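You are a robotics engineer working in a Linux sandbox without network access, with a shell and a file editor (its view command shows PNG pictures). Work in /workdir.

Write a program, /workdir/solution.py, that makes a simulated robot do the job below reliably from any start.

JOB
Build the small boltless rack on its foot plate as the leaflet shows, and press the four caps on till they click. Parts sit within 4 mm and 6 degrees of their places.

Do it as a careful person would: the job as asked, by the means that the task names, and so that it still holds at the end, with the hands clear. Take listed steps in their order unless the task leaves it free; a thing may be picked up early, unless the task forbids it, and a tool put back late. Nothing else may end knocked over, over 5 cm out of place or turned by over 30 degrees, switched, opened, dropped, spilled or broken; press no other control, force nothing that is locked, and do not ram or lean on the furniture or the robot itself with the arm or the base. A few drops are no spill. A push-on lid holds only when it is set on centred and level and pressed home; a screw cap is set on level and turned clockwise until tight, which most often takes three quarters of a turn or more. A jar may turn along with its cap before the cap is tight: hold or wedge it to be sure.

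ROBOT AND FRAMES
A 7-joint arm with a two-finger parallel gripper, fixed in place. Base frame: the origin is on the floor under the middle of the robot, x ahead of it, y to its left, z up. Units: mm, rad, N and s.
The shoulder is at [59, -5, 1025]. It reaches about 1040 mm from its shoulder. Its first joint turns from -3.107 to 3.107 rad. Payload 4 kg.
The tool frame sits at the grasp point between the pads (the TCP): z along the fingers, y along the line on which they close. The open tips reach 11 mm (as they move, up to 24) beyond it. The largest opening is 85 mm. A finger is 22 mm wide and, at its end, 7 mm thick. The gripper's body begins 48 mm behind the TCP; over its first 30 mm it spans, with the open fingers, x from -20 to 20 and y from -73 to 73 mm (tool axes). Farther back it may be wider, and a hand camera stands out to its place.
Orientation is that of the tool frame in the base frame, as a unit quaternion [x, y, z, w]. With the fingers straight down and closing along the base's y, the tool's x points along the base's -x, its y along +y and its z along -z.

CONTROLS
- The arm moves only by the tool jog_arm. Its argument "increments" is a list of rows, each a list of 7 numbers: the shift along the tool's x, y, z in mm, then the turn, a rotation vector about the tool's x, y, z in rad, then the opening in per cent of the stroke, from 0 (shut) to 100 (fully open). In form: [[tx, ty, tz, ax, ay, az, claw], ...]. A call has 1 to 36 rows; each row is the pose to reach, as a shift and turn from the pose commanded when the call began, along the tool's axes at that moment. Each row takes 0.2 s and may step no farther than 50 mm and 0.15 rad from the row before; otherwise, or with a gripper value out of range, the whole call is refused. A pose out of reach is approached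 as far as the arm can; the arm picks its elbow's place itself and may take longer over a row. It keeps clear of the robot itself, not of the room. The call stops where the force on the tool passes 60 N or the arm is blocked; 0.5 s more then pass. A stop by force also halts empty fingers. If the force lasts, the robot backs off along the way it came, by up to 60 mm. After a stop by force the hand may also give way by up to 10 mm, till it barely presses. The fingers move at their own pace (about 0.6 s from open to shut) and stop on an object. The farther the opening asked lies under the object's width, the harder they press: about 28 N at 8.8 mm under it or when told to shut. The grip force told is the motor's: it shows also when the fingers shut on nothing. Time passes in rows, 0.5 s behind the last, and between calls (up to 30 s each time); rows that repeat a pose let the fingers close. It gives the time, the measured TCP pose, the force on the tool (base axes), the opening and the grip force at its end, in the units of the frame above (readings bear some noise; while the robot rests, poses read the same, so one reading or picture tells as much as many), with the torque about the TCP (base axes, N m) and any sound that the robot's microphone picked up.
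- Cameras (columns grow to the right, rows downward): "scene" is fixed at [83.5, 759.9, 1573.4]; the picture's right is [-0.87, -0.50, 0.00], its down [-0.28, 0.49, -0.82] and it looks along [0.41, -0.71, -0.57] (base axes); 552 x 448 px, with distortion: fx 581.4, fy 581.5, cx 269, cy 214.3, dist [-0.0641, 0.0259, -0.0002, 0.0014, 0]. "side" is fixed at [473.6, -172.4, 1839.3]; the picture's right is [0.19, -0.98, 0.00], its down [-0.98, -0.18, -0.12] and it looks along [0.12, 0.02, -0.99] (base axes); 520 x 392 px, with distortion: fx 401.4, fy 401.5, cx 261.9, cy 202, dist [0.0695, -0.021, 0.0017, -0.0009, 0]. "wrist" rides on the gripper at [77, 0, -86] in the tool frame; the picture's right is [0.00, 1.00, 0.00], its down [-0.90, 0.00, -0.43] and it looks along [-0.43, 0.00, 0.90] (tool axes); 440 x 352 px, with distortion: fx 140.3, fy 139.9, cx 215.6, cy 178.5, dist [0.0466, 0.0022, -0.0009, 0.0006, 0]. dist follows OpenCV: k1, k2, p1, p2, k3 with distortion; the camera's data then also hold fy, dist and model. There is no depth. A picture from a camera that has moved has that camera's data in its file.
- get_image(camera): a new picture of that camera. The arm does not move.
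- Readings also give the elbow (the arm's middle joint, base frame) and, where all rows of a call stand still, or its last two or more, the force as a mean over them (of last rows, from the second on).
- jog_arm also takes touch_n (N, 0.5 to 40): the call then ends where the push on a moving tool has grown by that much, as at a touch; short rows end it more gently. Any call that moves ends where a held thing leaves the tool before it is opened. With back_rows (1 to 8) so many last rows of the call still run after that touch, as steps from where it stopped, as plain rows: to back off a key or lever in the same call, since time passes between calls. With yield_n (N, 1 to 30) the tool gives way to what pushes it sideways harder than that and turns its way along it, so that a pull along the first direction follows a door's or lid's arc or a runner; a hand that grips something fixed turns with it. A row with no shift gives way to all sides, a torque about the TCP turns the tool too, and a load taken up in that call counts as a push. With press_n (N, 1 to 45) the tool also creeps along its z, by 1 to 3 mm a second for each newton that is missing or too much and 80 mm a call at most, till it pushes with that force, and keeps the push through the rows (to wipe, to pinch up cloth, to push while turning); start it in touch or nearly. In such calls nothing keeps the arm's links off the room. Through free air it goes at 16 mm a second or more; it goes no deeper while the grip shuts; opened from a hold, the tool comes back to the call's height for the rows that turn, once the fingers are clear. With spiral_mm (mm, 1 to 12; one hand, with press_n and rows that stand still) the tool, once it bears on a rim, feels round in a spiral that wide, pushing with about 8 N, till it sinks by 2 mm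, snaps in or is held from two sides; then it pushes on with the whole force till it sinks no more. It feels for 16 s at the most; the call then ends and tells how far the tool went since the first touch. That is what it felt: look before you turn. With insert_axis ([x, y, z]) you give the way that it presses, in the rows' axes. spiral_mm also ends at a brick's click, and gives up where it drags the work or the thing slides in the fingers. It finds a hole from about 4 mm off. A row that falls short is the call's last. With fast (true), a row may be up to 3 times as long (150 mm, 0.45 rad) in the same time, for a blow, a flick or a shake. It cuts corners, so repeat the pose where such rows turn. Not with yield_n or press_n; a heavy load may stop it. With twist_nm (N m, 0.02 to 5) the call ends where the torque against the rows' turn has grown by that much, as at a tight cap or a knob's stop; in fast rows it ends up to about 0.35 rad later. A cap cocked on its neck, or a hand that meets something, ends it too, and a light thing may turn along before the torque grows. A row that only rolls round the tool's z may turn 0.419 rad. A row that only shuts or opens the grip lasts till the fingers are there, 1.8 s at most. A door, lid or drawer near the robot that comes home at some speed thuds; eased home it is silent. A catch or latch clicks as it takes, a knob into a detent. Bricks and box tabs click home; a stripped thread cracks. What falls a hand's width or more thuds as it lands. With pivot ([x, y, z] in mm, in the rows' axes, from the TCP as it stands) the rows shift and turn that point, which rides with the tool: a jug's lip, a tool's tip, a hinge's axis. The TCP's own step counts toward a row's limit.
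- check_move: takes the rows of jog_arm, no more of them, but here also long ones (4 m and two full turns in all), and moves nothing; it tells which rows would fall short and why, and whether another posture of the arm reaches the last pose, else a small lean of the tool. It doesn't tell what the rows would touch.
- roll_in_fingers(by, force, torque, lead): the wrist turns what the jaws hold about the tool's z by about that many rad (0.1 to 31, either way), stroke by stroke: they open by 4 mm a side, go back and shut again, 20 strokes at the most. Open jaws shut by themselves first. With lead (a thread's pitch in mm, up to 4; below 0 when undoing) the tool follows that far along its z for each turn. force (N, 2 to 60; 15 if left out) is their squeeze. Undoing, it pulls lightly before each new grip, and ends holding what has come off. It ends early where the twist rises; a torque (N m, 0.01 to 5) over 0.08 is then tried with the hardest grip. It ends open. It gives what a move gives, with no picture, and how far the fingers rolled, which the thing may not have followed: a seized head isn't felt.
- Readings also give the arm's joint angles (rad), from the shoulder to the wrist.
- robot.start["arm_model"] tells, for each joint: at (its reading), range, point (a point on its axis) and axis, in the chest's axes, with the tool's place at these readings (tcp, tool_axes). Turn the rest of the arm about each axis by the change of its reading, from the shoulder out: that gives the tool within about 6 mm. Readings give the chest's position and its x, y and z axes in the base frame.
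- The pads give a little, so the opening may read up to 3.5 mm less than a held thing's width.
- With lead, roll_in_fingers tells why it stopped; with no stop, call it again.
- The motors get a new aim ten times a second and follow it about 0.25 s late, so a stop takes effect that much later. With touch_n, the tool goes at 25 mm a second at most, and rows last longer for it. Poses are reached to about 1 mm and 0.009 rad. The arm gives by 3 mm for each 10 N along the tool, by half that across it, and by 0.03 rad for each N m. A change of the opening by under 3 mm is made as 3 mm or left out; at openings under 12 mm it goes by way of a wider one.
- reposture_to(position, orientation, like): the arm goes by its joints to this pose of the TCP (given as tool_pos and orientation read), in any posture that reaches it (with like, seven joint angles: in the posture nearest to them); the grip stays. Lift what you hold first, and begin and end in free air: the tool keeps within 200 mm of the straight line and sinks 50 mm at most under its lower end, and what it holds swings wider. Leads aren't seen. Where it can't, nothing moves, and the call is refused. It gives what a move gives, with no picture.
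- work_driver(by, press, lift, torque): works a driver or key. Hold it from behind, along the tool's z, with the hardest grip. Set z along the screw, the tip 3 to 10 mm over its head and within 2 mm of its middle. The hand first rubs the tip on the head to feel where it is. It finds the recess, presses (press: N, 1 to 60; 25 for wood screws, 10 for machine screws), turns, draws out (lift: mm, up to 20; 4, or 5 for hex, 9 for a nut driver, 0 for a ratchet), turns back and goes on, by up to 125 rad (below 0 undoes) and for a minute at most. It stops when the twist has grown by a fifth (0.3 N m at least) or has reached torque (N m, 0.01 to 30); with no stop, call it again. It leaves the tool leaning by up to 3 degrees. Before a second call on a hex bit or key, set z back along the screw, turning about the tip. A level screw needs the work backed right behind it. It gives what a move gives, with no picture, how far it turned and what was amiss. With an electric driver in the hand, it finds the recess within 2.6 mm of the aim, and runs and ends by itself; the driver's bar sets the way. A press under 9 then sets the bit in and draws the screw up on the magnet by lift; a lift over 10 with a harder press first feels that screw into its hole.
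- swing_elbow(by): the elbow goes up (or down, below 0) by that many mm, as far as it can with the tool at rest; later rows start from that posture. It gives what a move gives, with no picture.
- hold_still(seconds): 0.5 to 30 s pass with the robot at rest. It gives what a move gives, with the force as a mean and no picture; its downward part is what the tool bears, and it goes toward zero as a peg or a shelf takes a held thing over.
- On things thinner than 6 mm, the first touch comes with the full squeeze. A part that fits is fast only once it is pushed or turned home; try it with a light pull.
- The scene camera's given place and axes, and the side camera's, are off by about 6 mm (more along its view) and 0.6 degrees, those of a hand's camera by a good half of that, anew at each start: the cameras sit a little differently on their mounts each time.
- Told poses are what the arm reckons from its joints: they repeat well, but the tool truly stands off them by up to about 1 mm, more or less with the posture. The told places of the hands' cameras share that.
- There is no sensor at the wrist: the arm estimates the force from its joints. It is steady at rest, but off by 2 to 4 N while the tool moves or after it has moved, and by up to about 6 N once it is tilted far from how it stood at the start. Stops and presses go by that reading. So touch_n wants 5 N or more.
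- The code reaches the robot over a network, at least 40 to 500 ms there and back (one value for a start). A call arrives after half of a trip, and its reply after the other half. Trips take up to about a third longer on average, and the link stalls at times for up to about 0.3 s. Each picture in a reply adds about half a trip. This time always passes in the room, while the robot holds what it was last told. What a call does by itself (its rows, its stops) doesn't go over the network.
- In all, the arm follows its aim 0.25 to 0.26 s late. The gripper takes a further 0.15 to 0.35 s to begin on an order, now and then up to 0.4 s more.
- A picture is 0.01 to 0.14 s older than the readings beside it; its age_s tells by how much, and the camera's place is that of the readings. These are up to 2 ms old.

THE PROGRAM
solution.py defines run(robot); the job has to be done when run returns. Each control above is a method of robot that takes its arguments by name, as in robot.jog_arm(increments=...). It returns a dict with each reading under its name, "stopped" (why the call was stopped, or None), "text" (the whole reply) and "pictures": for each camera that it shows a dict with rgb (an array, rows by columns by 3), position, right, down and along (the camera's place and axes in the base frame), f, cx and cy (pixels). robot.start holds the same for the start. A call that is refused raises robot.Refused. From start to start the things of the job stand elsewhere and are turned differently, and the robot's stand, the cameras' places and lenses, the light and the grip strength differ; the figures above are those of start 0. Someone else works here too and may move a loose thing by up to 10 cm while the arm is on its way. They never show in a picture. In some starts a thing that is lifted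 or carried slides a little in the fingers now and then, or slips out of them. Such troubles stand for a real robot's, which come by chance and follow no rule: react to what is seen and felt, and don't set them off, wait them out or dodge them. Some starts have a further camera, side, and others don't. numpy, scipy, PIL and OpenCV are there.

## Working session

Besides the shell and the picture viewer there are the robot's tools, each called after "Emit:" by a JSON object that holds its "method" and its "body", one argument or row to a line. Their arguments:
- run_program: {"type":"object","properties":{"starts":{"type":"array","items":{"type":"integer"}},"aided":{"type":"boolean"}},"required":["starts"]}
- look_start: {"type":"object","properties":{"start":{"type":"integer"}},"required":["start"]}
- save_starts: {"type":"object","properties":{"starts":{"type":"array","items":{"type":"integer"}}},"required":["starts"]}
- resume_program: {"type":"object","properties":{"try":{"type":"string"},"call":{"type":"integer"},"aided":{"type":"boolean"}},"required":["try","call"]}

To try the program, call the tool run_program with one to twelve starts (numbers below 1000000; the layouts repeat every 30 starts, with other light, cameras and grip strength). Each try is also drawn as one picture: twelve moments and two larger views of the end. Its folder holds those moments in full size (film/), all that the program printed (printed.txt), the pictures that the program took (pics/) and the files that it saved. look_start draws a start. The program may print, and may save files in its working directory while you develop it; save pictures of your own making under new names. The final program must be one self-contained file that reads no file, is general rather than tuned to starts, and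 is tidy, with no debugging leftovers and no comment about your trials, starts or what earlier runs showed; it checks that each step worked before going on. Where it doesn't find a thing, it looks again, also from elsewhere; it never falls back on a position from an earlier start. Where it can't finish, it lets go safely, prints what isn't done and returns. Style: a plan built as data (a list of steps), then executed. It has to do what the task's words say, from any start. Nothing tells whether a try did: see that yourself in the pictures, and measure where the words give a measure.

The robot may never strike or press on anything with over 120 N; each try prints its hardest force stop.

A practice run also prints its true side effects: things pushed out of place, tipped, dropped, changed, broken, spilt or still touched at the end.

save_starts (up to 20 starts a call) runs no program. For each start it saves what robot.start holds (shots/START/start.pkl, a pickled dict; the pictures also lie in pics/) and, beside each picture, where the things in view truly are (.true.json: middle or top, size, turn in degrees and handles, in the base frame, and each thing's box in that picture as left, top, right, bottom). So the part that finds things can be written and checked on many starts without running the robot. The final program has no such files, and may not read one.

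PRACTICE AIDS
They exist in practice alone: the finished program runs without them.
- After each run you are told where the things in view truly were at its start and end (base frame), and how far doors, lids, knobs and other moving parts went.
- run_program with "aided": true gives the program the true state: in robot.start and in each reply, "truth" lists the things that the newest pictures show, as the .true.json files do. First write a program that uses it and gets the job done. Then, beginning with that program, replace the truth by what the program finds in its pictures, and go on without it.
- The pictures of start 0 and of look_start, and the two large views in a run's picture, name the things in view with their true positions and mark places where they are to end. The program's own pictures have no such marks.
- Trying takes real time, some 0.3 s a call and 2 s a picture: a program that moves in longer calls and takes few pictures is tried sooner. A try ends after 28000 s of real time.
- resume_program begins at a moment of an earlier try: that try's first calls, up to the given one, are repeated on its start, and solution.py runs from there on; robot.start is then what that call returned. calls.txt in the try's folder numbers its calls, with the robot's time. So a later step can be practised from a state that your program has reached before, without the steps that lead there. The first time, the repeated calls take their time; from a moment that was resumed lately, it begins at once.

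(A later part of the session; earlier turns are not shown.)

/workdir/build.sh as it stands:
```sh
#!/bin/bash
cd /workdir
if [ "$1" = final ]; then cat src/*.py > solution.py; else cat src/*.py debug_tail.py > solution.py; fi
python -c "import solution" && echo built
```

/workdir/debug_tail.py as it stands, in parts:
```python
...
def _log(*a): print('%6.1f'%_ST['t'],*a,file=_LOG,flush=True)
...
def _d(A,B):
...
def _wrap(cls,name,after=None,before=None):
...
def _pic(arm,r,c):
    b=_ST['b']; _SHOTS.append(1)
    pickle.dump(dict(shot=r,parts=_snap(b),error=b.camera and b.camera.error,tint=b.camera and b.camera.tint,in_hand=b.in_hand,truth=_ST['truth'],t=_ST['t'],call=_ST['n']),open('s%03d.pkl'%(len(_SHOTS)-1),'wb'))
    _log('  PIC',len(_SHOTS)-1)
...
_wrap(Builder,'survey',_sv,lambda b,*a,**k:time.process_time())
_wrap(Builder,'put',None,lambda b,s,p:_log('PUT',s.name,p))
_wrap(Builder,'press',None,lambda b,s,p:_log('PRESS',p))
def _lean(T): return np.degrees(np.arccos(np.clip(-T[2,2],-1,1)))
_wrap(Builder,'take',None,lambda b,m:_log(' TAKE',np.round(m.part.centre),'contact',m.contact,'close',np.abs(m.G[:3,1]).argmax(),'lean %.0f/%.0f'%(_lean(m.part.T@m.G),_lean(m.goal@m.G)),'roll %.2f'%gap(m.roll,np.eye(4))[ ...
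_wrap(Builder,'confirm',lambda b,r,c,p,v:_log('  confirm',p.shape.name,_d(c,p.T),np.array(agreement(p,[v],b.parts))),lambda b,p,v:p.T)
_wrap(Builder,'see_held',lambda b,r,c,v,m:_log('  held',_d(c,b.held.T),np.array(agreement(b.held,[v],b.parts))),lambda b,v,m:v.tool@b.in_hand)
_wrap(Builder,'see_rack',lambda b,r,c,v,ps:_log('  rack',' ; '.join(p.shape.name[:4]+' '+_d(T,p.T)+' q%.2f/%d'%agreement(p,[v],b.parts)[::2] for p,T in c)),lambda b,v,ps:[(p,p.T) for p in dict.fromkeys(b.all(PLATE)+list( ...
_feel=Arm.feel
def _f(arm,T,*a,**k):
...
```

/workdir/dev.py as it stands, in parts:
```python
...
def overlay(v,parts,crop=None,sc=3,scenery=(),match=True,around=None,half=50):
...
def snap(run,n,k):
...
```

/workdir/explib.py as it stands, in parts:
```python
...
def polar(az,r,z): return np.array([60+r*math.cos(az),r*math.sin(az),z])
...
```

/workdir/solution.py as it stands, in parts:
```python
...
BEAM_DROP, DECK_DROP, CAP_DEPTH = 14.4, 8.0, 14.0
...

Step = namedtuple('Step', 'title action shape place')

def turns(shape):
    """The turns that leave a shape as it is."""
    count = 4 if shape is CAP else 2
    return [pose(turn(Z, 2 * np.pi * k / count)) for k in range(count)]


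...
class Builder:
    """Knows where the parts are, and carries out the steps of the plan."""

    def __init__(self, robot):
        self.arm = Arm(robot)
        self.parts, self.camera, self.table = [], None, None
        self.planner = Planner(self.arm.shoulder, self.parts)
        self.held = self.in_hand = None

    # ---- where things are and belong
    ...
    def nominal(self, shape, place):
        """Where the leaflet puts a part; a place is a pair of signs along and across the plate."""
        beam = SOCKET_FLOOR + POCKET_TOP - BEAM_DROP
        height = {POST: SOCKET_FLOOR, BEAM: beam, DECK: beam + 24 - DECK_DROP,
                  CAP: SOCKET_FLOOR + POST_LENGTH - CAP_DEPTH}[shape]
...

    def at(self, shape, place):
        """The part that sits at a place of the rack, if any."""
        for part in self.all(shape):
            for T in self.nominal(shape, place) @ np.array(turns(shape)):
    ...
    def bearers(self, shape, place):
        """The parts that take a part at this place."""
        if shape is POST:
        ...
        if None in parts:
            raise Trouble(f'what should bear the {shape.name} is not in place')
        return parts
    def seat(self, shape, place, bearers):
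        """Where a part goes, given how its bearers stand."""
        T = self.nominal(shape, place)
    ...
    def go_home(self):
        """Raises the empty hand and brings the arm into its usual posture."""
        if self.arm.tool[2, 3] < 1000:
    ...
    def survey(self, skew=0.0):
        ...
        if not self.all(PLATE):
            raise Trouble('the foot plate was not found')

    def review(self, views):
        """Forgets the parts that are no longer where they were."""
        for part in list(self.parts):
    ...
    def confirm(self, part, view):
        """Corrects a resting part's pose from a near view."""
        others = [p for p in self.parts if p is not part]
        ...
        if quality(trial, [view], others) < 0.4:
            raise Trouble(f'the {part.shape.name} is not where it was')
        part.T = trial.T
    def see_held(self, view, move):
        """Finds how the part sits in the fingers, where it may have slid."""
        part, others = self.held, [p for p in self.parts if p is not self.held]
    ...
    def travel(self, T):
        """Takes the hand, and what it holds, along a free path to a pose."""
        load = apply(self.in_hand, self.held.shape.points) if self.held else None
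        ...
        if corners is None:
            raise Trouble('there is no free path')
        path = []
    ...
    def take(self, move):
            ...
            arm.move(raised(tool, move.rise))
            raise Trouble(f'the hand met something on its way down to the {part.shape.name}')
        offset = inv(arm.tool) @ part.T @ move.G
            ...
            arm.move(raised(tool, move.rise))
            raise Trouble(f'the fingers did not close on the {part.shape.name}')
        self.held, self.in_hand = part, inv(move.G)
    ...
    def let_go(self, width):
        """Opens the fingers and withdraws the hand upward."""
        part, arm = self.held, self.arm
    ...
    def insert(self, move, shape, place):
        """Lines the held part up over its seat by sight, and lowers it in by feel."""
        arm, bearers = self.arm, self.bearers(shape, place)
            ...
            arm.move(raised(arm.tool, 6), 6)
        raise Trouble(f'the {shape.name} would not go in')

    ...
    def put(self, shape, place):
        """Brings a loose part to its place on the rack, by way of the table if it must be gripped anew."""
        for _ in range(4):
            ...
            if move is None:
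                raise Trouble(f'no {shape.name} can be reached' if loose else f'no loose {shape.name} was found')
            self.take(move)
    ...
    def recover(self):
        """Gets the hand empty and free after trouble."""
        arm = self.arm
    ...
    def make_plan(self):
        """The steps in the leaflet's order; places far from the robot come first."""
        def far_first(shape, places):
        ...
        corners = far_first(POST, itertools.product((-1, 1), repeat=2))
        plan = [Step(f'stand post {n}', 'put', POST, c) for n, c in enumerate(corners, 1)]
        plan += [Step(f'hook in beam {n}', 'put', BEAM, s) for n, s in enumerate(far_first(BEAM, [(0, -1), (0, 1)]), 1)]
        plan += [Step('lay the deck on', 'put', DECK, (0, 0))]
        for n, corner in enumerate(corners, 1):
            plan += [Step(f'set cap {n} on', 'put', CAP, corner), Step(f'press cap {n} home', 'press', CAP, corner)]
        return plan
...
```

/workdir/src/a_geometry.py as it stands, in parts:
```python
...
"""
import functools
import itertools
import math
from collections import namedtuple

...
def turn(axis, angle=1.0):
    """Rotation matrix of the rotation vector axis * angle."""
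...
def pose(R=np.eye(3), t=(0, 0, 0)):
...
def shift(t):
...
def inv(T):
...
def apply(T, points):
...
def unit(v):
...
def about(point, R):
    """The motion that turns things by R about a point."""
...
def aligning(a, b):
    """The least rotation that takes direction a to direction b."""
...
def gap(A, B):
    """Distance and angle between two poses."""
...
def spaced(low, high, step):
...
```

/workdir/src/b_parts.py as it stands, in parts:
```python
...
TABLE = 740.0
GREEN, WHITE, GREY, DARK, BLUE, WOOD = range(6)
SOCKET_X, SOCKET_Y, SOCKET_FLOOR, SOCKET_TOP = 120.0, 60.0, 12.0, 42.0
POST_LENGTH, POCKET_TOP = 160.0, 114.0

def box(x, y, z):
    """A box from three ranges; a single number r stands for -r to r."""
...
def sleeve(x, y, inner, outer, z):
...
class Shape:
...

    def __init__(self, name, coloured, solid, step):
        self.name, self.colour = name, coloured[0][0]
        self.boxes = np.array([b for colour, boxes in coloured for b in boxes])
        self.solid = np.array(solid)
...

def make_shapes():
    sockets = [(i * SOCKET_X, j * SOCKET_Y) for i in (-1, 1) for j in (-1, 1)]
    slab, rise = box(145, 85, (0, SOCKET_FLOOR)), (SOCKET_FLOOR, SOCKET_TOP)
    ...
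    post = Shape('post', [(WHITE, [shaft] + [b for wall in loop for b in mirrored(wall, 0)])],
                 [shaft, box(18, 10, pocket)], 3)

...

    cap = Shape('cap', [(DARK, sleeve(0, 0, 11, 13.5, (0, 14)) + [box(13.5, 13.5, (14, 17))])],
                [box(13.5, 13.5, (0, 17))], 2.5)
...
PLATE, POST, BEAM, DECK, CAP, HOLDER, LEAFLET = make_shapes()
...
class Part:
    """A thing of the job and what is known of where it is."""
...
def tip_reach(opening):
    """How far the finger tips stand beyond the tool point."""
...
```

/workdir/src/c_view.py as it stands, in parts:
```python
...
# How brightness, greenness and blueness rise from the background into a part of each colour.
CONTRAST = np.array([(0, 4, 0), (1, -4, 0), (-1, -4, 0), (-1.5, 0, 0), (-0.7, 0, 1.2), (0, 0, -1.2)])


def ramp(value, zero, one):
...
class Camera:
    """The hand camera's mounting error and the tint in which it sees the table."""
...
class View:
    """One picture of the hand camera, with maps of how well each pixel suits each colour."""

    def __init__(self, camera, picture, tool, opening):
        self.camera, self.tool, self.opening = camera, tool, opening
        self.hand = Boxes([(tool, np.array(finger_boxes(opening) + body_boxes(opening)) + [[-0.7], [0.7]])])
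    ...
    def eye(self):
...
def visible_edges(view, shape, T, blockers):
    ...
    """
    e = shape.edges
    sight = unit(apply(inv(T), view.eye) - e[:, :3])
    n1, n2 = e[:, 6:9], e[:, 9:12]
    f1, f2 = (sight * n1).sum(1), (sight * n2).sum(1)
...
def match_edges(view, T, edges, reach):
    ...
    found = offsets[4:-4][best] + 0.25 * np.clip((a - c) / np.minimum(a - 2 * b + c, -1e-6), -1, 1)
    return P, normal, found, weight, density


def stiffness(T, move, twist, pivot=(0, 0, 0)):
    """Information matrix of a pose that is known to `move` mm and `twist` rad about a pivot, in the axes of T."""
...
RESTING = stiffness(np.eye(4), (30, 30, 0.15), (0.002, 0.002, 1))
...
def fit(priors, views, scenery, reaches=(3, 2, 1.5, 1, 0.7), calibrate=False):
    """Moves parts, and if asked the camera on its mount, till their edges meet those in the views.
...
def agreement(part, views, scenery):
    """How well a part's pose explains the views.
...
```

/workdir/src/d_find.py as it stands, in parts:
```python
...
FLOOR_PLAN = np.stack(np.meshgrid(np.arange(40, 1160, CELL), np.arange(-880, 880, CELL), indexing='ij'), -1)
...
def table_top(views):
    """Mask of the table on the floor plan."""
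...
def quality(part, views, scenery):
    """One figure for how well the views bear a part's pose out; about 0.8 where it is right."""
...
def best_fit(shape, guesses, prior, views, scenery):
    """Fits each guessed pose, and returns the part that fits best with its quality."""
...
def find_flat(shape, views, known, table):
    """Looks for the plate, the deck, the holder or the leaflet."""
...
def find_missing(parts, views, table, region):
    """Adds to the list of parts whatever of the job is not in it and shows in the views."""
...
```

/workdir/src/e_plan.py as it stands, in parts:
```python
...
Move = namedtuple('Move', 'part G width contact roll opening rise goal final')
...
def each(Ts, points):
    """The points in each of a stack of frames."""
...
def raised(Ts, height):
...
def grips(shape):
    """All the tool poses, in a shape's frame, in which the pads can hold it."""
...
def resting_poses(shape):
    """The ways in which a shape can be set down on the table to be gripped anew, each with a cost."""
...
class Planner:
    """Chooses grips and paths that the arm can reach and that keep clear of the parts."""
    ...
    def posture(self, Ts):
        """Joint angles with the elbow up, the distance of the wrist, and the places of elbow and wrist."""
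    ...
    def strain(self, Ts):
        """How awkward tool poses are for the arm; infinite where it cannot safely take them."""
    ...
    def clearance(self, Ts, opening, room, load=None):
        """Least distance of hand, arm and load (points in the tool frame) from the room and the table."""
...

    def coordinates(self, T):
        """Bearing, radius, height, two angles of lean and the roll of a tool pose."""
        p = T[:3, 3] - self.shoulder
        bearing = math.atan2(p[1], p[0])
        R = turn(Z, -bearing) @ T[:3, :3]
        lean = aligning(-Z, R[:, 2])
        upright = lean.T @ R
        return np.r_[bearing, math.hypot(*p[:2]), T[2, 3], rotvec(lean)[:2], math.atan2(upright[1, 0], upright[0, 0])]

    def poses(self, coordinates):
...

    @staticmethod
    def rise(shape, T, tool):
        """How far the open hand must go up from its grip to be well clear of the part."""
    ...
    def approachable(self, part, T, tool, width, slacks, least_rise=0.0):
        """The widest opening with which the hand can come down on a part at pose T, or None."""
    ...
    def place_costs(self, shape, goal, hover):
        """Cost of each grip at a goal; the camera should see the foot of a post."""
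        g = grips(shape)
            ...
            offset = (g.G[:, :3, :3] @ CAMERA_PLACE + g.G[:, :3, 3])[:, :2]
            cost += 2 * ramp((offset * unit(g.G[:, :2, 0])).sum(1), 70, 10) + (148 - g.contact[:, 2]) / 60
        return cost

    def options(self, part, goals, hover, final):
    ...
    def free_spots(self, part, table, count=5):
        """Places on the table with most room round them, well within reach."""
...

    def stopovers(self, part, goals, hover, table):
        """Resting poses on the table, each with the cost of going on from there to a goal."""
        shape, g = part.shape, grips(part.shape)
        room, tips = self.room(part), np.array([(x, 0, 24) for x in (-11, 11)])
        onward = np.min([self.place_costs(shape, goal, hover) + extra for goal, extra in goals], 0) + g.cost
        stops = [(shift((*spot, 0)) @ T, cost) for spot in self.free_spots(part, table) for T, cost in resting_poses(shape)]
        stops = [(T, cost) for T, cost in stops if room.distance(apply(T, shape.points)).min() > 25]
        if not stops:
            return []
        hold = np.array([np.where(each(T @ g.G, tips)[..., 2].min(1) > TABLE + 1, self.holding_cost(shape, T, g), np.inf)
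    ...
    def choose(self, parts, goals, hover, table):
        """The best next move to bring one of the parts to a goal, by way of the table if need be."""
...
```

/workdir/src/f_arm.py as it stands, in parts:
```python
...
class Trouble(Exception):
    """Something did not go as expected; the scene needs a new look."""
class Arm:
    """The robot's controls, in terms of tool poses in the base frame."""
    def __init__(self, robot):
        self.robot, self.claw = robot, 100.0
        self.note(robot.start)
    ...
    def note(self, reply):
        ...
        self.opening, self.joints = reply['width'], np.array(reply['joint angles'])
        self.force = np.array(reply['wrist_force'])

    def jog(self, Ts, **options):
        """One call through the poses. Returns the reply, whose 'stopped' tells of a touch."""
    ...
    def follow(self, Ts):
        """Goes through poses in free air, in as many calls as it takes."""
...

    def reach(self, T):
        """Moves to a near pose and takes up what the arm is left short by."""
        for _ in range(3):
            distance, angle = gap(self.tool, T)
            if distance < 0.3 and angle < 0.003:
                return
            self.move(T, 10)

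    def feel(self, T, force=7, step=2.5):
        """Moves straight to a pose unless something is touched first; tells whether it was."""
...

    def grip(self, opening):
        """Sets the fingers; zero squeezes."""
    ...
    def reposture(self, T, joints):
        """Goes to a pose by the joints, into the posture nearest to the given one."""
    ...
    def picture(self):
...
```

```bash
cd /workdir && cp -r src /tmp/src_009 && python - <<'EOF'
import re
def sub(f,a,b,n=1):
    s=open(f).read(); assert s.count(a)>=1,(f,a); open(f,'w').write(s.replace(a,b) if n==0 else s.replace(a,b,n))
# ---- parts: marks
f='src/b_parts.py'
sub(f,"""    def __init__(self, name, coloured, solid, step):
        self.name, self.colour = name, coloured[0][0]
""","""    def __init__(self, name, coloured, solid, step, marks=np.zeros((0, 13))):
        self.name, self.colour, self.marks = name, coloured[0][0], marks
""")
sub(f,"""def make_shapes():
""","""def post_marks():
    \"\"\"Edge samples of the dark slots on two faces of a post, each a knife's edge that shows from the front.\"\"\"
    rows = []
    for side, x, z in itertools.product((-1, 1), (-3.7, 3.7), 17.4 + 22.5 * np.arange(6)):
        middle, normal = np.array([x, 10.15 * side, z]), side * Y
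        for out, along, half, stops in ((X, Z, 1.6, (-2.5, 2.5)), (Z, X, 5.0, (-0.4, 0.4))):
            rows += [np.r_[middle + sign * half * out + s * along, along, normal, 0.01 * sign * out - normal, DARK]
                     for sign in (-1, 1) for s in stops]
    return np.array(rows)


def make_shapes():
""")
sub(f,"[shaft, box(18, 10, pocket)], 3)","[shaft, box(18, 10, pocket)], 3, post_marks())")
sub(f,"sleeve(0, 0, 11, 13.5, (0, 14)) + [box(13.5, 13.5, (14, 17))]","sleeve(0, 0, 11, 13.5, (0, CAP_DEPTH)) + [box(13.5, 13.5, (CAP_DEPTH, 17))]")
sub(f,"POST_LENGTH, POCKET_TOP = 160.0, 114.0","POST_LENGTH, POCKET_TOP, CAP_DEPTH = 160.0, 114.0, 12.5")
f='src/c_view.py'
sub(f,"""    e = shape.edges
    sight = unit(apply(inv(T), view.eye) - e[:, :3])
""","""    eye = apply(inv(T), view.eye)
    rays = eye - shape.marks[:, :3]
    squares = (rays ** 2).sum(1)
    e = np.r_[shape.edges, shape.marks[(squares < 280 ** 2) & ((rays * shape.marks[:, 6:9]).sum(1) > squares / 1000)]]
    sight = unit(eye - e[:, :3])
""")
sub(f,"    return P, normal, found, weight, density\n","    return P, normal, found + BLUR_BIAS * outline, weight, density\n")
sub(f,"(0, 0, -1.2)])\n","(0, 0, -1.2)])\nBLUR_BIAS = 0.15  # pixels by which blur draws an outline inward\n")
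sub(f,"""    def __init__(self, camera, picture, tool, opening):
""","""    def __init__(self, camera, picture, tool, opening):
""")
# ---- planner
f='src/e_plan.py'
sub(f,"""    def coordinates(self, T):
        \"\"\"Bearing, radius, height, two angles of lean and the roll of a tool pose.\"\"\"
        p = T[:3, 3] - self.shoulder
        bearing = math.atan2(p[1], p[0])
""","""    def polar(self, point):
        p = point - self.shoulder
        return math.atan2(p[1], p[0]), math.hypot(*p[:2])

    def coordinates(self, T):
        \"\"\"Bearing, radius, height, two angles of lean and the roll of a tool pose.\"\"\"
        bearing, radius = self.polar(T[:3, 3])
""")
sub(f,"np.r_[bearing, math.hypot(*p[:2]), T[2, 3],","np.r_[bearing, radius, T[2, 3],")
sub(f,"""    @staticmethod
    def rise(""","""    def viewpoints(self, point, opening):
        \"\"\"Free tool poses from which the camera sees a point aslant, from its right and from its left.\"\"\"
        bearing, radius = self.polar(point)
        for side in (-1, 1):
            options = np.array([(bearing + side * 120 / radius, radius - back, point[2] + rise, 0, -lean, 0)
                                for rise in (60, 90, 120, 160, 200, 250)
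                                for back, lean in ((0, -0.2), (40, 0), (80, 0), (110, 0.3), (150, 0.6))])
            Ts = self.poses(options)
            cost = self.strain(Ts) + options[:, 2] / 60
            cost[self.clearance(Ts, opening, self.room()) < 22] = np.inf
            if np.isfinite(cost.min()):
                yield Ts[cost.argmin()]

    def pressing_pose(self, cap):
        \"\"\"The tool pose in which the tips of the shut fingers bear on the middle of a cap.\"\"\"
        top = apply(cap.T, CAP.high * Z)
        Ts = self.poses([(self.polar(top)[0], 0, 0, 0, -lean, roll)
                         for lean in (0, 0.1, 0.2, 0.3, 0.4, 0.6) for roll in (0, -1.5, 1.5)])
        corners = each(Ts, [(x, y, tip_reach(0)) for x in (-11, 11) for y in (-7.5, 7.5)])
        lowest = corners[..., 2] < corners[..., 2].min(1, keepdims=True) + 0.5
        Ts[:, :3, 3] += top - (corners * lowest[..., None]).sum(1) / lowest.sum(1, keepdims=True)
        cost = self.strain(raised(Ts, 15)) + self.strain(raised(Ts, -15)) + 2 * (1 + Ts[:, 2, 2]) ** 0.5
        cost[self.clearance(raised(Ts, 3), 0, self.room(cap)) < 2] = np.inf
        return Ts[cost.argmin()] if np.isfinite(cost.min()) else None

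    @staticmethod
    def rise(""")
sub(f,"""    def stopovers(self, part, goals, hover, table):
        \"\"\"Resting poses on the table, each with the cost of going on from there to a goal.\"\"\"
        shape, g = part.shape, grips(part.shape)
        room, tips = self.room(part), np.array([(x, 0, 24) for x in (-11, 11)])
        onward = np.min([self.place_costs(shape, goal, hover) + extra for goal, extra in goals], 0) + g.cost
        stops = [(shift((*spot, 0)) @ T, cost) for spot in self.free_spots(part, table) for T, cost in resting_poses(shape)]
        stops = [(T, cost) for T, cost in stops if room.distance(apply(T, shape.points)).min() > 25]
        if not stops:
""","""    def free_rests(self, part, table):
        \"\"\"Poses in which a part can rest on the table clear of the others, each with a cost.\"\"\"
        room = self.room(part)
        rests = [(shift((*spot, 0)) @ T, cost)
                 for spot in self.free_spots(part, table) for T, cost in resting_poses(part.shape)]
        return [(T, cost) for T, cost in rests if room.distance(apply(T, part.shape.points)).min() > 25]

    def refuges(self, part, in_hand, width, table):
        \"\"\"Yields the poses in which the held part can be set down, the handiest first.\"\"\"
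        rests = self.free_rests(part, table)
        costs = [self.strain(T[None] @ inv(in_hand))[0] + cost + gap(T, part.T)[1] for T, cost in rests]
        for k in np.argsort(costs):
            T = rests[k][0]
            if np.isfinite(costs[k]) and self.approachable(part, T, T @ inv(in_hand), width, (3.5,), 20):
                yield T

    def stopovers(self, part, goals, hover, table):
        \"\"\"Resting poses on the table, each with the cost of going on from there to a goal.\"\"\"
        shape, g = part.shape, grips(part.shape)
        tips = np.array([(x, 0, 24) for x in (-11, 11)])
        onward = np.min([self.place_costs(shape, goal, hover) + extra for goal, extra in goals], 0) + g.cost
        stops = self.free_rests(part, table)
        if not stops:
""")
sub(f,"+ (148 - g.contact[:, 2]) / 60\n","+ (148 - g.contact[:, 2]) / 60\n            cost += 0.8 * np.abs(g.G[:, 1, 1])\n")
sub(f,"the camera should see the foot of a post.","the camera should see the foot and the slots of a post.")
# ---- arm
f='src/f_arm.py'
sub(f,"self.robot, self.claw = robot, 100.0","self.robot, self.claw, self.clicked = robot, 100.0, False")
sub(f,"""        self.force = np.array(reply['wrist_force'])
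""","""        self.clicked |= any(line.startswith('heard') and ('snap' in line or 'click' in line)
                            for line in reply['text'].splitlines())
""")
s=open(f).read()
a=s.index("    def reach(self, T):"); b=s.index("    def feel(")
s=s[:a]+'''    def reach(self, T):
        """Moves to a near pose unless the tool is as near to it as the arm can get it."""
        for _ in range(2):
            distance, angle = gap(self.tool, T)
            if distance > 1.2 or angle > 0.01:
                self.move(T, 10)

'''+s[b:]
s=s.replace('''    def grip(self, opening):''','''    def bear_down(self, force):
        """Presses straight down with a force for two seconds."""
        self.jog([self.tool] * 10, press_n=force, insert_axis=(-self.tool[2, :3]).tolist())

    def grip(self, opening):''')
open(f,'w').write(s)
EOF
cat > src/g_build.py <<'EOF'
# ---------------------------------------------------------------- the job

BEAM_DROP, DECK_DROP = 14.4, 8.0
# How far above its seat a part is lined up, and from what height on down it is in.
HOVER = {POST: 42.0, BEAM: 68.0, DECK: 54.0, CAP: 22.0}
ENTERED = {POST: 22.0, BEAM: 5.0, DECK: 4.5, CAP: 7.0}
CORNERS, SIDES = list(itertools.product((-1, 1), repeat=2)), [(0, -1), (0, 1)]
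PLACES = {POST: CORNERS, BEAM: SIDES, DECK: [(0, 0)], CAP: CORNERS}
HOME = (0, 500, 1060, 0, -0.2, 0)
SURVEY = [(math.radians(bearing), 450, 1030, 0, 0, roll)
          for bearing, roll in ((52, -0.3), (30, 0.5), (8, -0.5), (-14, 0.5), (-36, -0.5), (-54, 0.3))] + \
         [(math.radians(bearing), 660, 1010, 0, -0.4, roll)
          for bearing, roll in ((-44, -0.2), (-26, 0.4), (-8, -0.4), (10, 0.4), (28, -0.4), (46, 0.2))]
SURVEY_SKEWS = [(0, 0, 0, 0, 0, 0), (0.13, -30, -25, 0, 0, 0.4), (-0.13, 30, -10, 0, -0.1, -0.4)]
SEARCH = [radius * np.array([math.cos(a), math.sin(a), 0])
          for radius, count in ((0, 2), (1.4, 6), (2.8, 10)) for a in np.arange(count) * 2 * np.pi / count]

Step = namedtuple('Step', 'title action shape place')


def turns(shape):
    """The turns that leave a shape as it is."""
    count = 4 if shape is CAP else 2
    return np.array([pose(turn(Z, 2 * np.pi * k / count)) for k in range(count)])


def misplacement(part, T):
    """How far the farthest corner of a part is from where it would be at pose T."""
    corners = part.shape.corners
    return np.linalg.norm(each(T @ turns(part.shape), corners) - apply(part.T, corners), axis=2).max(1).min()


class Builder:
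    """Knows where the parts are, and carries out the steps of the plan."""

    def __init__(self, robot):
        self.arm = Arm(robot)
        self.parts, self.camera, self.table, self.surveys = [], None, None, 0
        self.planner = Planner(self.arm.shoulder, self.parts)
        self.held = self.in_hand = self.grasp = None
        self.pressed = set()

    # ---- where things are and belong

    def all(self, shape):
        return [p for p in self.parts if p.shape is shape]

    @property
    def plate(self):
        if not self.all(PLATE):
            raise Trouble('the foot plate was not found')
        return self.all(PLATE)[0]

    def nominal(self, shape, place):
        """Where the leaflet puts a part; a place is a pair of signs along and across the plate."""
        beam = SOCKET_FLOOR + POCKET_TOP - BEAM_DROP
        height = {POST: SOCKET_FLOOR, BEAM: beam, DECK: beam + 24 - DECK_DROP,
                  CAP: SOCKET_FLOOR + POST_LENGTH - CAP_DEPTH}[shape]
        return self.plate.T @ shift((SOCKET_X * place[0], SOCKET_Y * place[1], height))

    def at(self, shape, place):
        """The part that sits at a place of the rack, if any."""
        T = self.nominal(shape, place)
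        return next((p for p in self.all(shape) if p is not self.held and misplacement(p, T) < 6.5), None)

    def fitted(self):
        return [p for shape, places in PLACES.items() for place in places if (p := self.at(shape, place))]

    def bearers(self, shape, place):
        """The parts that take a part at this place."""
        if shape is POST:
            return [self.plate]
        wanted = {CAP: [(POST, place)], BEAM: [(POST, (i, place[1])) for i in (-1, 1)],
                  DECK: [(BEAM, side) for side in SIDES] + [(POST, corner) for corner in CORNERS]}
        parts = [self.at(*bearer) for bearer in wanted[shape]]
        if None in parts:
            raise Trouble(f'what should bear the {shape.name} is not in place')
        return parts

    def seat(self, shape, place, bearers):
        """Where a part goes, given how its bearers stand."""
        T = self.nominal(shape, place)
        if shape is CAP:
            top = apply(bearers[0].T, POST_LENGTH * Z)
            return pose(turn(Z, math.atan2(bearers[0].T[1, 0], bearers[0].T[0, 0])), np.r_[top[:2], T[2, 3]])
        if shape is BEAM:
            ends = [min(apply(post.T, [(s * 13, 0, POCKET_TOP) for s in (-1, 1)]),
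                        key=lambda p: np.linalg.norm(p - T[:3, 3])) for post in bearers]
            along = unit((ends[1] - ends[0]) * (1, 1, 0))
            return pose(aligning(T[:3, 0], along) @ T[:3, :3], np.r_[np.mean(ends, 0)[:2], T[2, 3]])
        if shape is DECK:
            beams, posts = [inv(T) @ p.T for p in bearers[:2]], [inv(T) @ p.T for p in bearers[2:]]
            yaw = np.mean([math.atan(B[1, 0] / B[0, 0]) for B in beams])
            return T @ pose(turn(Z, yaw), (np.mean([P[0, 3] for P in posts]), np.mean([B[1, 3] for B in beams]), 0))
        return T

    # ---- looking

    def look(self):
        return View(self.camera, *self.arm.picture())

    def look_round(self, point):
        """Pictures of a point from two sides."""
        views = []
        for T in sorted(self.planner.viewpoints(point, self.arm.opening), key=lambda T: gap(T, self.arm.tool)):
            self.travel(T)
            views.append(self.look())
        return views

    def others(self, part):
        return [p for p in self.parts if p is not part]

    def survey(self):
        """Looks the whole table over, each time from other places; checks the known parts and finds the others."""
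        self.go_home()
        self.arm.grip(85)
        stations = self.planner.poses(np.add(SURVEY, SURVEY_SKEWS[self.surveys % len(SURVEY_SKEWS)]))
        self.surveys += 1
        shots = []
        for T in stations[self.planner.clearance(stations, 85, self.planner.room()) > 15]:
            self.travel(T)
            shots.append(self.arm.picture())
        first = not self.parts
        if first:
            self.camera = Camera([picture for picture, _, _ in shots])
        views = [View(self.camera, *shot) for shot in shots]
        if first:
            self.table = table_top(views)
            large = [p for shape in (PLATE, DECK) if (p := find_flat(shape, views, [], self.table))]
            fit({p: RESTING for p in large}, views, [], (3, 3, 2, 1.5, 1, 1, 0.7), calibrate=True)
        before = [p.T for p in self.all(PLATE)]
        self.review(views)
        near = np.linalg.norm(FLOOR_PLAN - self.arm.shoulder[:2], axis=2) < 980
        find_missing(self.parts, views, self.table, ndimage.binary_dilation(self.table, iterations=3) & near)
        if first:
            fit({p: RESTING for p in self.parts if p.shape is not LEAFLET}, views, self.parts, (1.5, 1, 0.7), True)
        for T in before:
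            self.plate.T = min(self.plate.T @ turns(PLATE), key=lambda variant: gap(variant, T)[1])

    def review(self, views):
        """Forgets the parts that are no longer where they were."""
        for part in list(self.parts):
            trial = Part(part.shape, part.T)
            fit({trial: RESTING}, views, self.others(part), (2, 1.5, 1, 0.7))
            outline, colour, judged = agreement(trial, views, self.others(part))
            if judged > 30 and (outline < 0.45 or colour < 0.4):
                self.parts.remove(part)
            elif judged > 30:
                part.T = trial.T

    def watch(self, view):
        """Raises trouble if a near part that should show in a view is missing from it."""
        for part in self.parts:
            if part is not self.held and np.linalg.norm(part.centre - view.eye) < 400:
                outline, colour, judged = agreement(part, [view], self.parts)
                if judged > 20 and colour < 0.3 and outline < 0.4:
                    raise Trouble(f'the {part.shape.name} is not where it was')

    def confirm(self, part, view):
        """Corrects a resting part's pose from a near view."""
        trial = Part(part.shape, part.T)
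        fit({trial: RESTING}, [view], self.others(part), (4, 3, 2, 1.5, 1, 0.7))
        if quality(trial, [view], self.others(part)) < 0.4:
            raise Trouble(f'the {part.shape.name} is not where it was')
        part.T = trial.T

    def see_held(self, view):
        """Finds how the part sits in the fingers, where it may have slid."""
        part, others = self.held, self.others(self.held)
        part.T = view.tool @ self.in_hand
        pivot = apply(part.T, self.grasp.contact) - part.centre
        closing = view.tool[:3, 1]
        frame = pose(np.c_[unit(np.cross(closing, Z)), closing, np.cross(unit(np.cross(closing, Z)), closing)])
        fit({part: stiffness(frame, (0.5, 0.3, 0.1), (0.005, 0.008, 0.005), pivot)}, [view], others, (2, 1.5, 1, 0.7))
        guesses = [shift(-drop * Z) @ about(part.centre + pivot, turn(closing, angle)) @ part.T
                   for drop in (0, 4, 8, 12) for angle in (0, -0.06, 0.06, -0.12, 0.12, -0.2, 0.2)]
        slid, score = best_fit(part.shape, guesses, stiffness(frame, (0.7, 0.3, 4), (0.003, 0.05, 0.003), pivot),
                               [view], others)
        if score > quality(part, [view], others) + 0.15:
            part.T = slid.T
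        self.in_hand = inv(view.tool) @ part.T

    def see_rack(self, views, parts):
        """Corrects the poses of the plate and of the given parts on it from near views."""
        plate, rack, before = self.plate, self.fitted(), self.plate.T
        fit({plate: stiffness(np.eye(4), (2, 2, 0.5), (0.002, 0.002, 0.01))}, views, self.parts, (2, 1.5, 1, 0.7))
        for part in rack:
            part.T = plate.T @ inv(before) @ part.T
        tie = stiffness(np.eye(4), (0.8, 0.8, 0.1), (0.002, 0.002, 0.03))
        fit({p: tie for p in parts if p is not plate}, views, self.parts, (1.5, 1, 0.7))
        outline, _, judged = agreement(plate, views, self.parts)
        if judged > 80 and outline < 0.25:
            raise Trouble('the foot plate is not where it was')

    def inspect(self, part, place):
        """Checks from two sides that a part which was let go sits at its place."""
        shape, bearers = part.shape, self.bearers(part.shape, place)
        part.T = self.seat(shape, place, bearers)
        views = self.look_round(part.centre)
        self.see_rack(views, self.fitted())
        tilts = [(0, 0, 0)] + [sign * 0.06 * axis for sign in (-1, 1) for axis in (X, Y)]
        guesses = [part.T] + [raised(part.T @ pose(turn(tilt)), 6) for tilt in tilts]
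        free, score = best_fit(shape, guesses, stiffness(np.eye(4), 3, 0.03), views, self.others(part))
        if score > quality(part, views, self.others(part)) + 0.1:
            part.T = free.T
        if score < 0.35 or self.at(shape, place) is not part:
            raise Trouble(f'the {shape.name} does not sit at its place')

    # ---- moving

    def route(self, T):
        load = apply(self.in_hand, self.held.shape.points) if self.held else None
        return self.planner.route(self.arm.tool, T, self.arm.opening, self.planner.room(self.held), load)

    def travel(self, T):
        """Takes the hand, and what it holds, along a free path to a pose."""
        corners = self.route(T)
        if corners is None:
            raise Trouble('there is no free path')
        path = []
        for p, q in zip(corners, corners[1:]):
            size = max(np.linalg.norm((q - p)[:3] * (max(p[1], q[1]), 1, 1)) / 42,
                       (abs(q[0] - p[0]) + np.linalg.norm(q[3:5] - p[3:5]) + abs(q[5] - p[5])) / 0.13)
            shares = np.linspace(0, 1, math.ceil(1.3 * size) + 2)[1:]
            path += [p + (q - p) * s for s in shares - 0.3 * np.sin(2 * np.pi * shares) / (2 * np.pi)]
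        self.arm.follow(self.planner.poses(path))
        if self.held and not self.gripping():
            raise Trouble(f'the {self.held.shape.name} fell out of the fingers')

    def rise_clear(self, height):
        """Raises the hand by up to a height, as far as the arm reaches."""
        column = np.array([raised(self.arm.tool, h) for h in spaced(0, height, 10)])
        reachable = np.cumprod(self.planner.posture(column)[1] < 730).sum()
        if reachable > 1:
            self.arm.move(column[reachable - 1], 10)

    def go_home(self):
        """Raises the empty hand and brings the arm into its usual posture."""
        if self.arm.tool[2, 3] < 1000:
            high = self.planner.poses((self.planner.polar(self.arm.tool[:3, 3])[0], *HOME[1:]))[0]
            if self.route(high) is None:
                self.rise_clear(1000 - self.arm.tool[2, 3])
            self.travel(high)
        here = self.planner.coordinates(self.arm.tool)
        if abs(self.arm.joints[2]) > 1 or self.arm.joints[1] < 0 or abs(self.arm.joints[6]) > 1.8:
            home = self.planner.poses((np.clip(here[0], -0.8, 0.8), *HOME[1:]))
            if not self.arm.reposture(home[0], self.planner.posture(home)[0][0]):
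                here[5] += 2 * np.pi * np.sign(self.arm.joints[6]) * (here[5] * self.arm.joints[6] < -2)
                self.arm.follow(self.planner.poses(np.linspace(here, (here[0], *HOME[1:]), 34)[1:]))
                self.arm.reposture(home[0], self.planner.posture(home)[0][0])

    def gripping(self):
        width = self.grasp.width
        return max(1.2, width - 3.5) < self.arm.opening < width + 2.5

    def take(self, move):
        """Looks at the part from above its grip, grips it and lifts it. Fails where it lies otherwise than planned."""
        part, arm, planned = move.part, self.arm, move.part.T
        arm.grip(move.opening)
        self.travel(raised(part.T @ move.roll @ move.G, move.rise))
        view = self.look()
        self.watch(view)
        self.confirm(part, view)
        tool = part.T @ move.roll @ move.G
        if misplacement(part, planned) > 2 and not self.planner.approachable(
                part, part.T, tool, move.width, ((move.opening - move.width) / 2,)):
            return False
        arm.reach(raised(tool, move.rise))
        if arm.feel(tool, 10, 5):
            arm.move(raised(tool, move.rise))
            raise Trouble(f'the hand met something on its way down to the {part.shape.name}')
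        arm.grip(0)
        self.grasp = move
        if not self.gripping():
            arm.grip(move.opening)
            arm.move(raised(tool, move.rise))
            raise Trouble(f'the fingers did not close on the {part.shape.name}')
        in_hand = inv(arm.tool) @ part.T
        contact = apply(in_hand, move.contact)
        squared = about(contact, aligning(in_hand[:3, :3] @ move.G[:3, 1], Y))
        self.held, self.in_hand = part, shift(-contact[1] * Y) @ squared @ in_hand
        arm.move(raised(arm.tool, 30), 8)
        return True

    def let_go(self):
        """Opens the fingers and withdraws the hand upward."""
        part, arm = self.held, self.arm
        part.T, self.held = arm.tool @ self.in_hand, None
        arm.grip(max(13, self.grasp.width + 7))
        self.rise_clear(self.planner.rise(part.shape, part.T, arm.tool))

    def set_down(self, T):
        """Puts the held part down at a pose on the table."""
        part = self.held
        self.travel(raised(T @ inv(self.in_hand), 25))
        view = self.look()
        self.see_held(view)
        self.watch(view)
        self.arm.reach(raised(T @ inv(self.in_hand), 20))
        self.arm.feel(raised(T @ inv(self.in_hand), -4), 6, 1.5)
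        self.let_go()
        part.T = T

    def insert(self, goal, place):
        """Lines the held part up over its seat by sight, and lowers it in by feel."""
        arm, shape = self.arm, self.held.shape
        bearers = self.bearers(shape, place)
        variant = inv(self.seat(shape, place, bearers)) @ goal

        def target(height, offset=(0, 0, 0)):
            return raised(self.seat(shape, place, bearers) @ shift(offset) @ variant @ inv(self.in_hand), height)

        def line_up(height):
            for _ in range(3):
                view = self.look()
                self.see_held(view)
                self.see_rack([view], bearers)
                distance, angle = gap(arm.tool, target(height))
                if distance < 2.5 and angle < 0.02:
                    return
                arm.reach(target(height))

        height = HOVER[shape]
        self.travel(target(height))
        arm.clicked = False
        for count, offset in enumerate(SEARCH):
            if count in (0, 1, 8):
                line_up(height)
            arm.reach(target(height, offset))
            arm.feel(target(-4, offset))
            height = arm.tool[2, 3] - target(0)[2, 3]
            if height < ENTERED[shape]:
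                if height > 3:
                    arm.feel(target(-4, offset), 12)
                return self.let_go()
            height += 6
            arm.move(raised(arm.tool, 6), 6)
        raise Trouble(f'the {shape.name} would not go in')

    def recover(self):
        """Gets the hand empty and free after trouble."""
        part = self.held
        if part and not self.gripping():
            self.parts.remove(part)
            self.held = None
        self.rise_clear(60 if self.arm.tool[2, 3] < 1000 else 0)
        if self.held:
            part.T = self.arm.tool @ self.in_hand
            for T in itertools.islice(self.planner.refuges(part, self.in_hand, self.grasp.width, self.table), 8):
                if self.route(raised(T @ inv(self.in_hand), 25)):
                    return self.set_down(T)
            self.arm.feel(raised(self.arm.tool, TABLE - self.arm.tool[2, 3]), 6)
            self.let_go()

    # ---- the steps

    def put(self, shape, place):
        """Brings a loose part to its place on the rack, by way of the table if it must be gripped anew."""
        for _ in range(6):
            if self.at(shape, place):
                return
            if abs(self.arm.joints[2]) > 1.3:
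                self.go_home()
            seat = self.seat(shape, place, self.bearers(shape, place))
            tips = (0, -0.08, 0.08, -0.16, 0.16, -0.24, 0.24) if shape is BEAM else (0,)
            goals = [(seat @ S @ about(10 * Z, turn(X, tip)), 2 * (tip != 0) + 12 * abs(tip))
                     for S in turns(shape) for tip in tips]
            fitted = self.fitted()
            loose = [p for p in self.all(shape) if p not in fitted]
            move = self.planner.choose(loose, goals, HOVER[shape], self.table)
            if move is None:
                raise Trouble(f'no {shape.name} can be reached' if loose else f'no loose {shape.name} was found')
            if not self.take(move):
                continue
            if not move.final:
                self.set_down(move.goal)
                continue
            self.insert(move.goal, place)
            if shape is CAP:
                (self.pressed.add if self.arm.clicked else self.pressed.discard)(place)
            return self.inspect(move.part, place)
        raise Trouble(f'the {shape.name} could not be brought to its place')

    def press(self, shape, place):
        """Presses a cap home with the tips of the shut fingers, till it is heard to click."""
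        self.put(shape, place)
        if place in self.pressed:
            return
        arm, tool = self.arm, self.planner.pressing_pose(self.at(shape, place))
        if tool is None:
            raise Trouble('the cap cannot be reached')
        arm.grip(0)
        self.travel(raised(tool, 12))
        arm.clicked = False
        for force in (34, 40, 45):
            arm.reach(raised(tool, 12))
            arm.feel(raised(tool, -10), 8)
            arm.bear_down(force)
            arm.move(raised(tool, 12), 6)
            if arm.clicked:
                self.pressed.add(place)
                return self.rise_clear(30)
        raise Trouble('the cap did not click')

    def done(self, step):
        return bool(self.all(PLATE) and self.at(step.shape, step.place)) and \
            (step.action == 'put' or step.place in self.pressed)

    def make_plan(self):
        """The steps in the leaflet's order; places far from the robot come first."""
        def far_first(shape):
            return sorted(PLACES[shape], key=lambda place: -self.planner.polar(self.nominal(shape, place)[:3, 3])[1])

        plan = [Step(f'stand post {n}', 'put', POST, place) for n, place in enumerate(far_first(POST), 1)]
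        plan += [Step(f'hook in beam {n}', 'put', BEAM, place) for n, place in enumerate(far_first(BEAM), 1)]
        plan += [Step('lay the deck on', 'put', DECK, (0, 0))]
        for n, place in enumerate(far_first(CAP), 1):
            plan += [Step(f'set cap {n} on', 'put', CAP, place), Step(f'press cap {n} home', 'press', CAP, place)]
        return plan


def run(robot):
    """Works through the plan. After trouble, and at the end, the table is surveyed and what is missing is done."""
    builder, plan, setbacks = Builder(robot), [], Counter()
    while max(setbacks.values(), default=0) < 5:
        title = 'look the table over'
        try:
            builder.recover()
            builder.survey()
            plan = plan or builder.make_plan()
            if all(map(builder.done, plan)):
                print('The rack is built and its four caps have clicked home.')
                return
            for step in plan:
                title = step.title
                getattr(builder, step.action)(step.shape, step.place)
            setbacks['last look'] += 1
        except Trouble as trouble:
            print(f'{title}: {trouble}')
            setbacks[title] += 1
    with contextlib.suppress(Trouble):
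        builder.recover()
    print('Not done:', ', '.join(step.title for step in plan if not builder.done(step)) or 'the whole rack')
EOF
sed -i 's/^import functools/import contextlib\nimport functools/; s/^from collections import namedtuple/from collections import Counter, namedtuple/' src/a_geometry.py
python - <<'EOF'
s=open('/workdir/debug_tail.py').read()
a=s.index("_wrap(Builder,'confirm'"); b=s.index("_feel=Arm.feel")
s=s[:a]+'''_NM={'post':'rack post','beam':'rack beam','deck':'rack deck','cap':'post cap','foot plate':'rack foot plate'}
def _tr(shape,T):
    c=apply(T,shape.middle); L=[x for x in _ST['truth'] or [] if x['name']==_NM.get(shape.name)]
    if not L: return '-'
    x=min(L,key=lambda x:np.linalg.norm(c-x['centre'])); per=90 if shape is CAP else 180
    return 'T%s t%d/%.0f y%.0f'%(np.round(x['centre']-c,1).tolist(),x['tilt'],np.degrees(np.arccos(np.clip(T[2,2],-1,1))),(x['yaw']-np.degrees(math.atan2(T[1,0],T[0,0]))+per/2)%per-per/2)
_wrap(Builder,'confirm',lambda b,r,c,p,v:_log('  confirm',p.shape.name,_d(c,p.T),np.array(agreement(p,[v],b.parts)),_tr(p.shape,p.T)),lambda b,p,v:p.T)
_wrap(Builder,'see_held',lambda b,r,c,v:_log('  held',b.held.shape.name,'pre',_tr(b.held.shape,c),'fit',_d(c,b.held.T),np.array(agreement(b.held,[v],b.parts)),'post',_tr(b.held.shape,b.held.T)),lambda b,v:v.tool@b.in_hand)
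_wrap(Builder,'see_rack',lambda b,r,c,vs,ps:_log('  rack',' ; '.join(p.shape.name[:4]+' %s'%np.round(p.T[:2,3]-T[:2,3],1).tolist()+' q%.2f/%d'%agreement(p,vs,b.parts)[::2] for p,T in c)),lambda b,vs,ps:[(p,p.T) for p in dict.fromkeys(b.all(PLATE)+list(ps))])
_wrap(Builder,'inspect',lambda b,r,c,p,pl:_log('  INSPECT',p.shape.name,'mis %.1f'%misplacement(p,b.nominal(p.shape,pl)),_tr(p.shape,p.T)))
_wrap(Builder,'recover',None,lambda b:_log('RECOVER',b.held and b.held.shape.name,b.arm.opening))
'''+s[b:]
s=s.replace("_wrap(Builder,'put',None,lambda b,s,p:_log('PUT',s.name,p))","_wrap(Builder,'put',None,lambda b,s,p:b.at(s,p) or _log('PUT',s.name,p))")
s=s.replace("lambda b,s,p:_log('PRESS',p)","lambda b,s,p:p in b.pressed or _log('PRESS',p)")
s=s.replace("in_hand=b.in_hand,","in_hand=b.in_hand,contact=b.grasp and b.grasp.contact,")
open('/workdir/debug_tail.py','w').write(s)
EOF
./build.sh; cat > /tmp/a.py <<'EOF'
exec(open('dev.py').read())
ims=[]
for k in (19,20,24,25):
    v,parts,held,s=snap('009',3,k)
    b=Builder.__new__(Builder); b.parts=parts; b.held=held; b.in_hand=s['in_hand']; b.grasp=Move(*[None]*9)._replace(contact=np.array([0,0,136. if k<24 else 148]))
    t=time.time(); b.see_held(v)
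    print(k,held.centre,np.degrees(np.arccos(held.T[2,2])),[ (x['centre'],x['tilt'],x['yaw']) for x in s['truth'] if x['name']=='rack post' and np.linalg.norm(x['centre']-held.centre)<40],agreement(held,[v],parts),time.time()-t)
    ims.append(overlay(v,[held],(180,100,260,240),5))
W=Image.new('RGB',(400*4,700))
for i,m in enumerate(ims): W.paste(m,(400*i,0))
W.save('v1.png')
EOF
python /tmp/a.py
```

```text
built
19 [ 491.86 -226.73  874.15] 0.23036363041481078 [([492.0, -227.0, 874.0], 0, 78.0)] (np.float64(0.7648102866862614), np.float64(0.9425637594647798), np.float64(146.25104153001075)) 0.2673630714416504
20 [ 497.72 -227.86  880.3 ] 7.118010911129174 [([498.0, -228.0, 882.0], 7, 78.0)] (np.float64(0.8437148094640294), np.float64(0.962411711285159), np.float64(132.1133895142597)) 0.2538139820098877
24 [539.6    9.43 878.13] 1.090906334434146 [([538.0, 9.0, 876.0], 1, -102.0)] (np.float64(0.7996512992591264), np.float64(0.8227372023534633), np.float64(171.09540693502828)) 0.2923004627227783
25 [543.36   6.93 873.06] 3.863808507828911 [([543.0, 7.0, 873.0], 4, -102.0)] (np.float64(0.8049738953000308), np.float64(0.8676733945120193), np.float64(166.61487597124514)) 0.27634429931640625
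```

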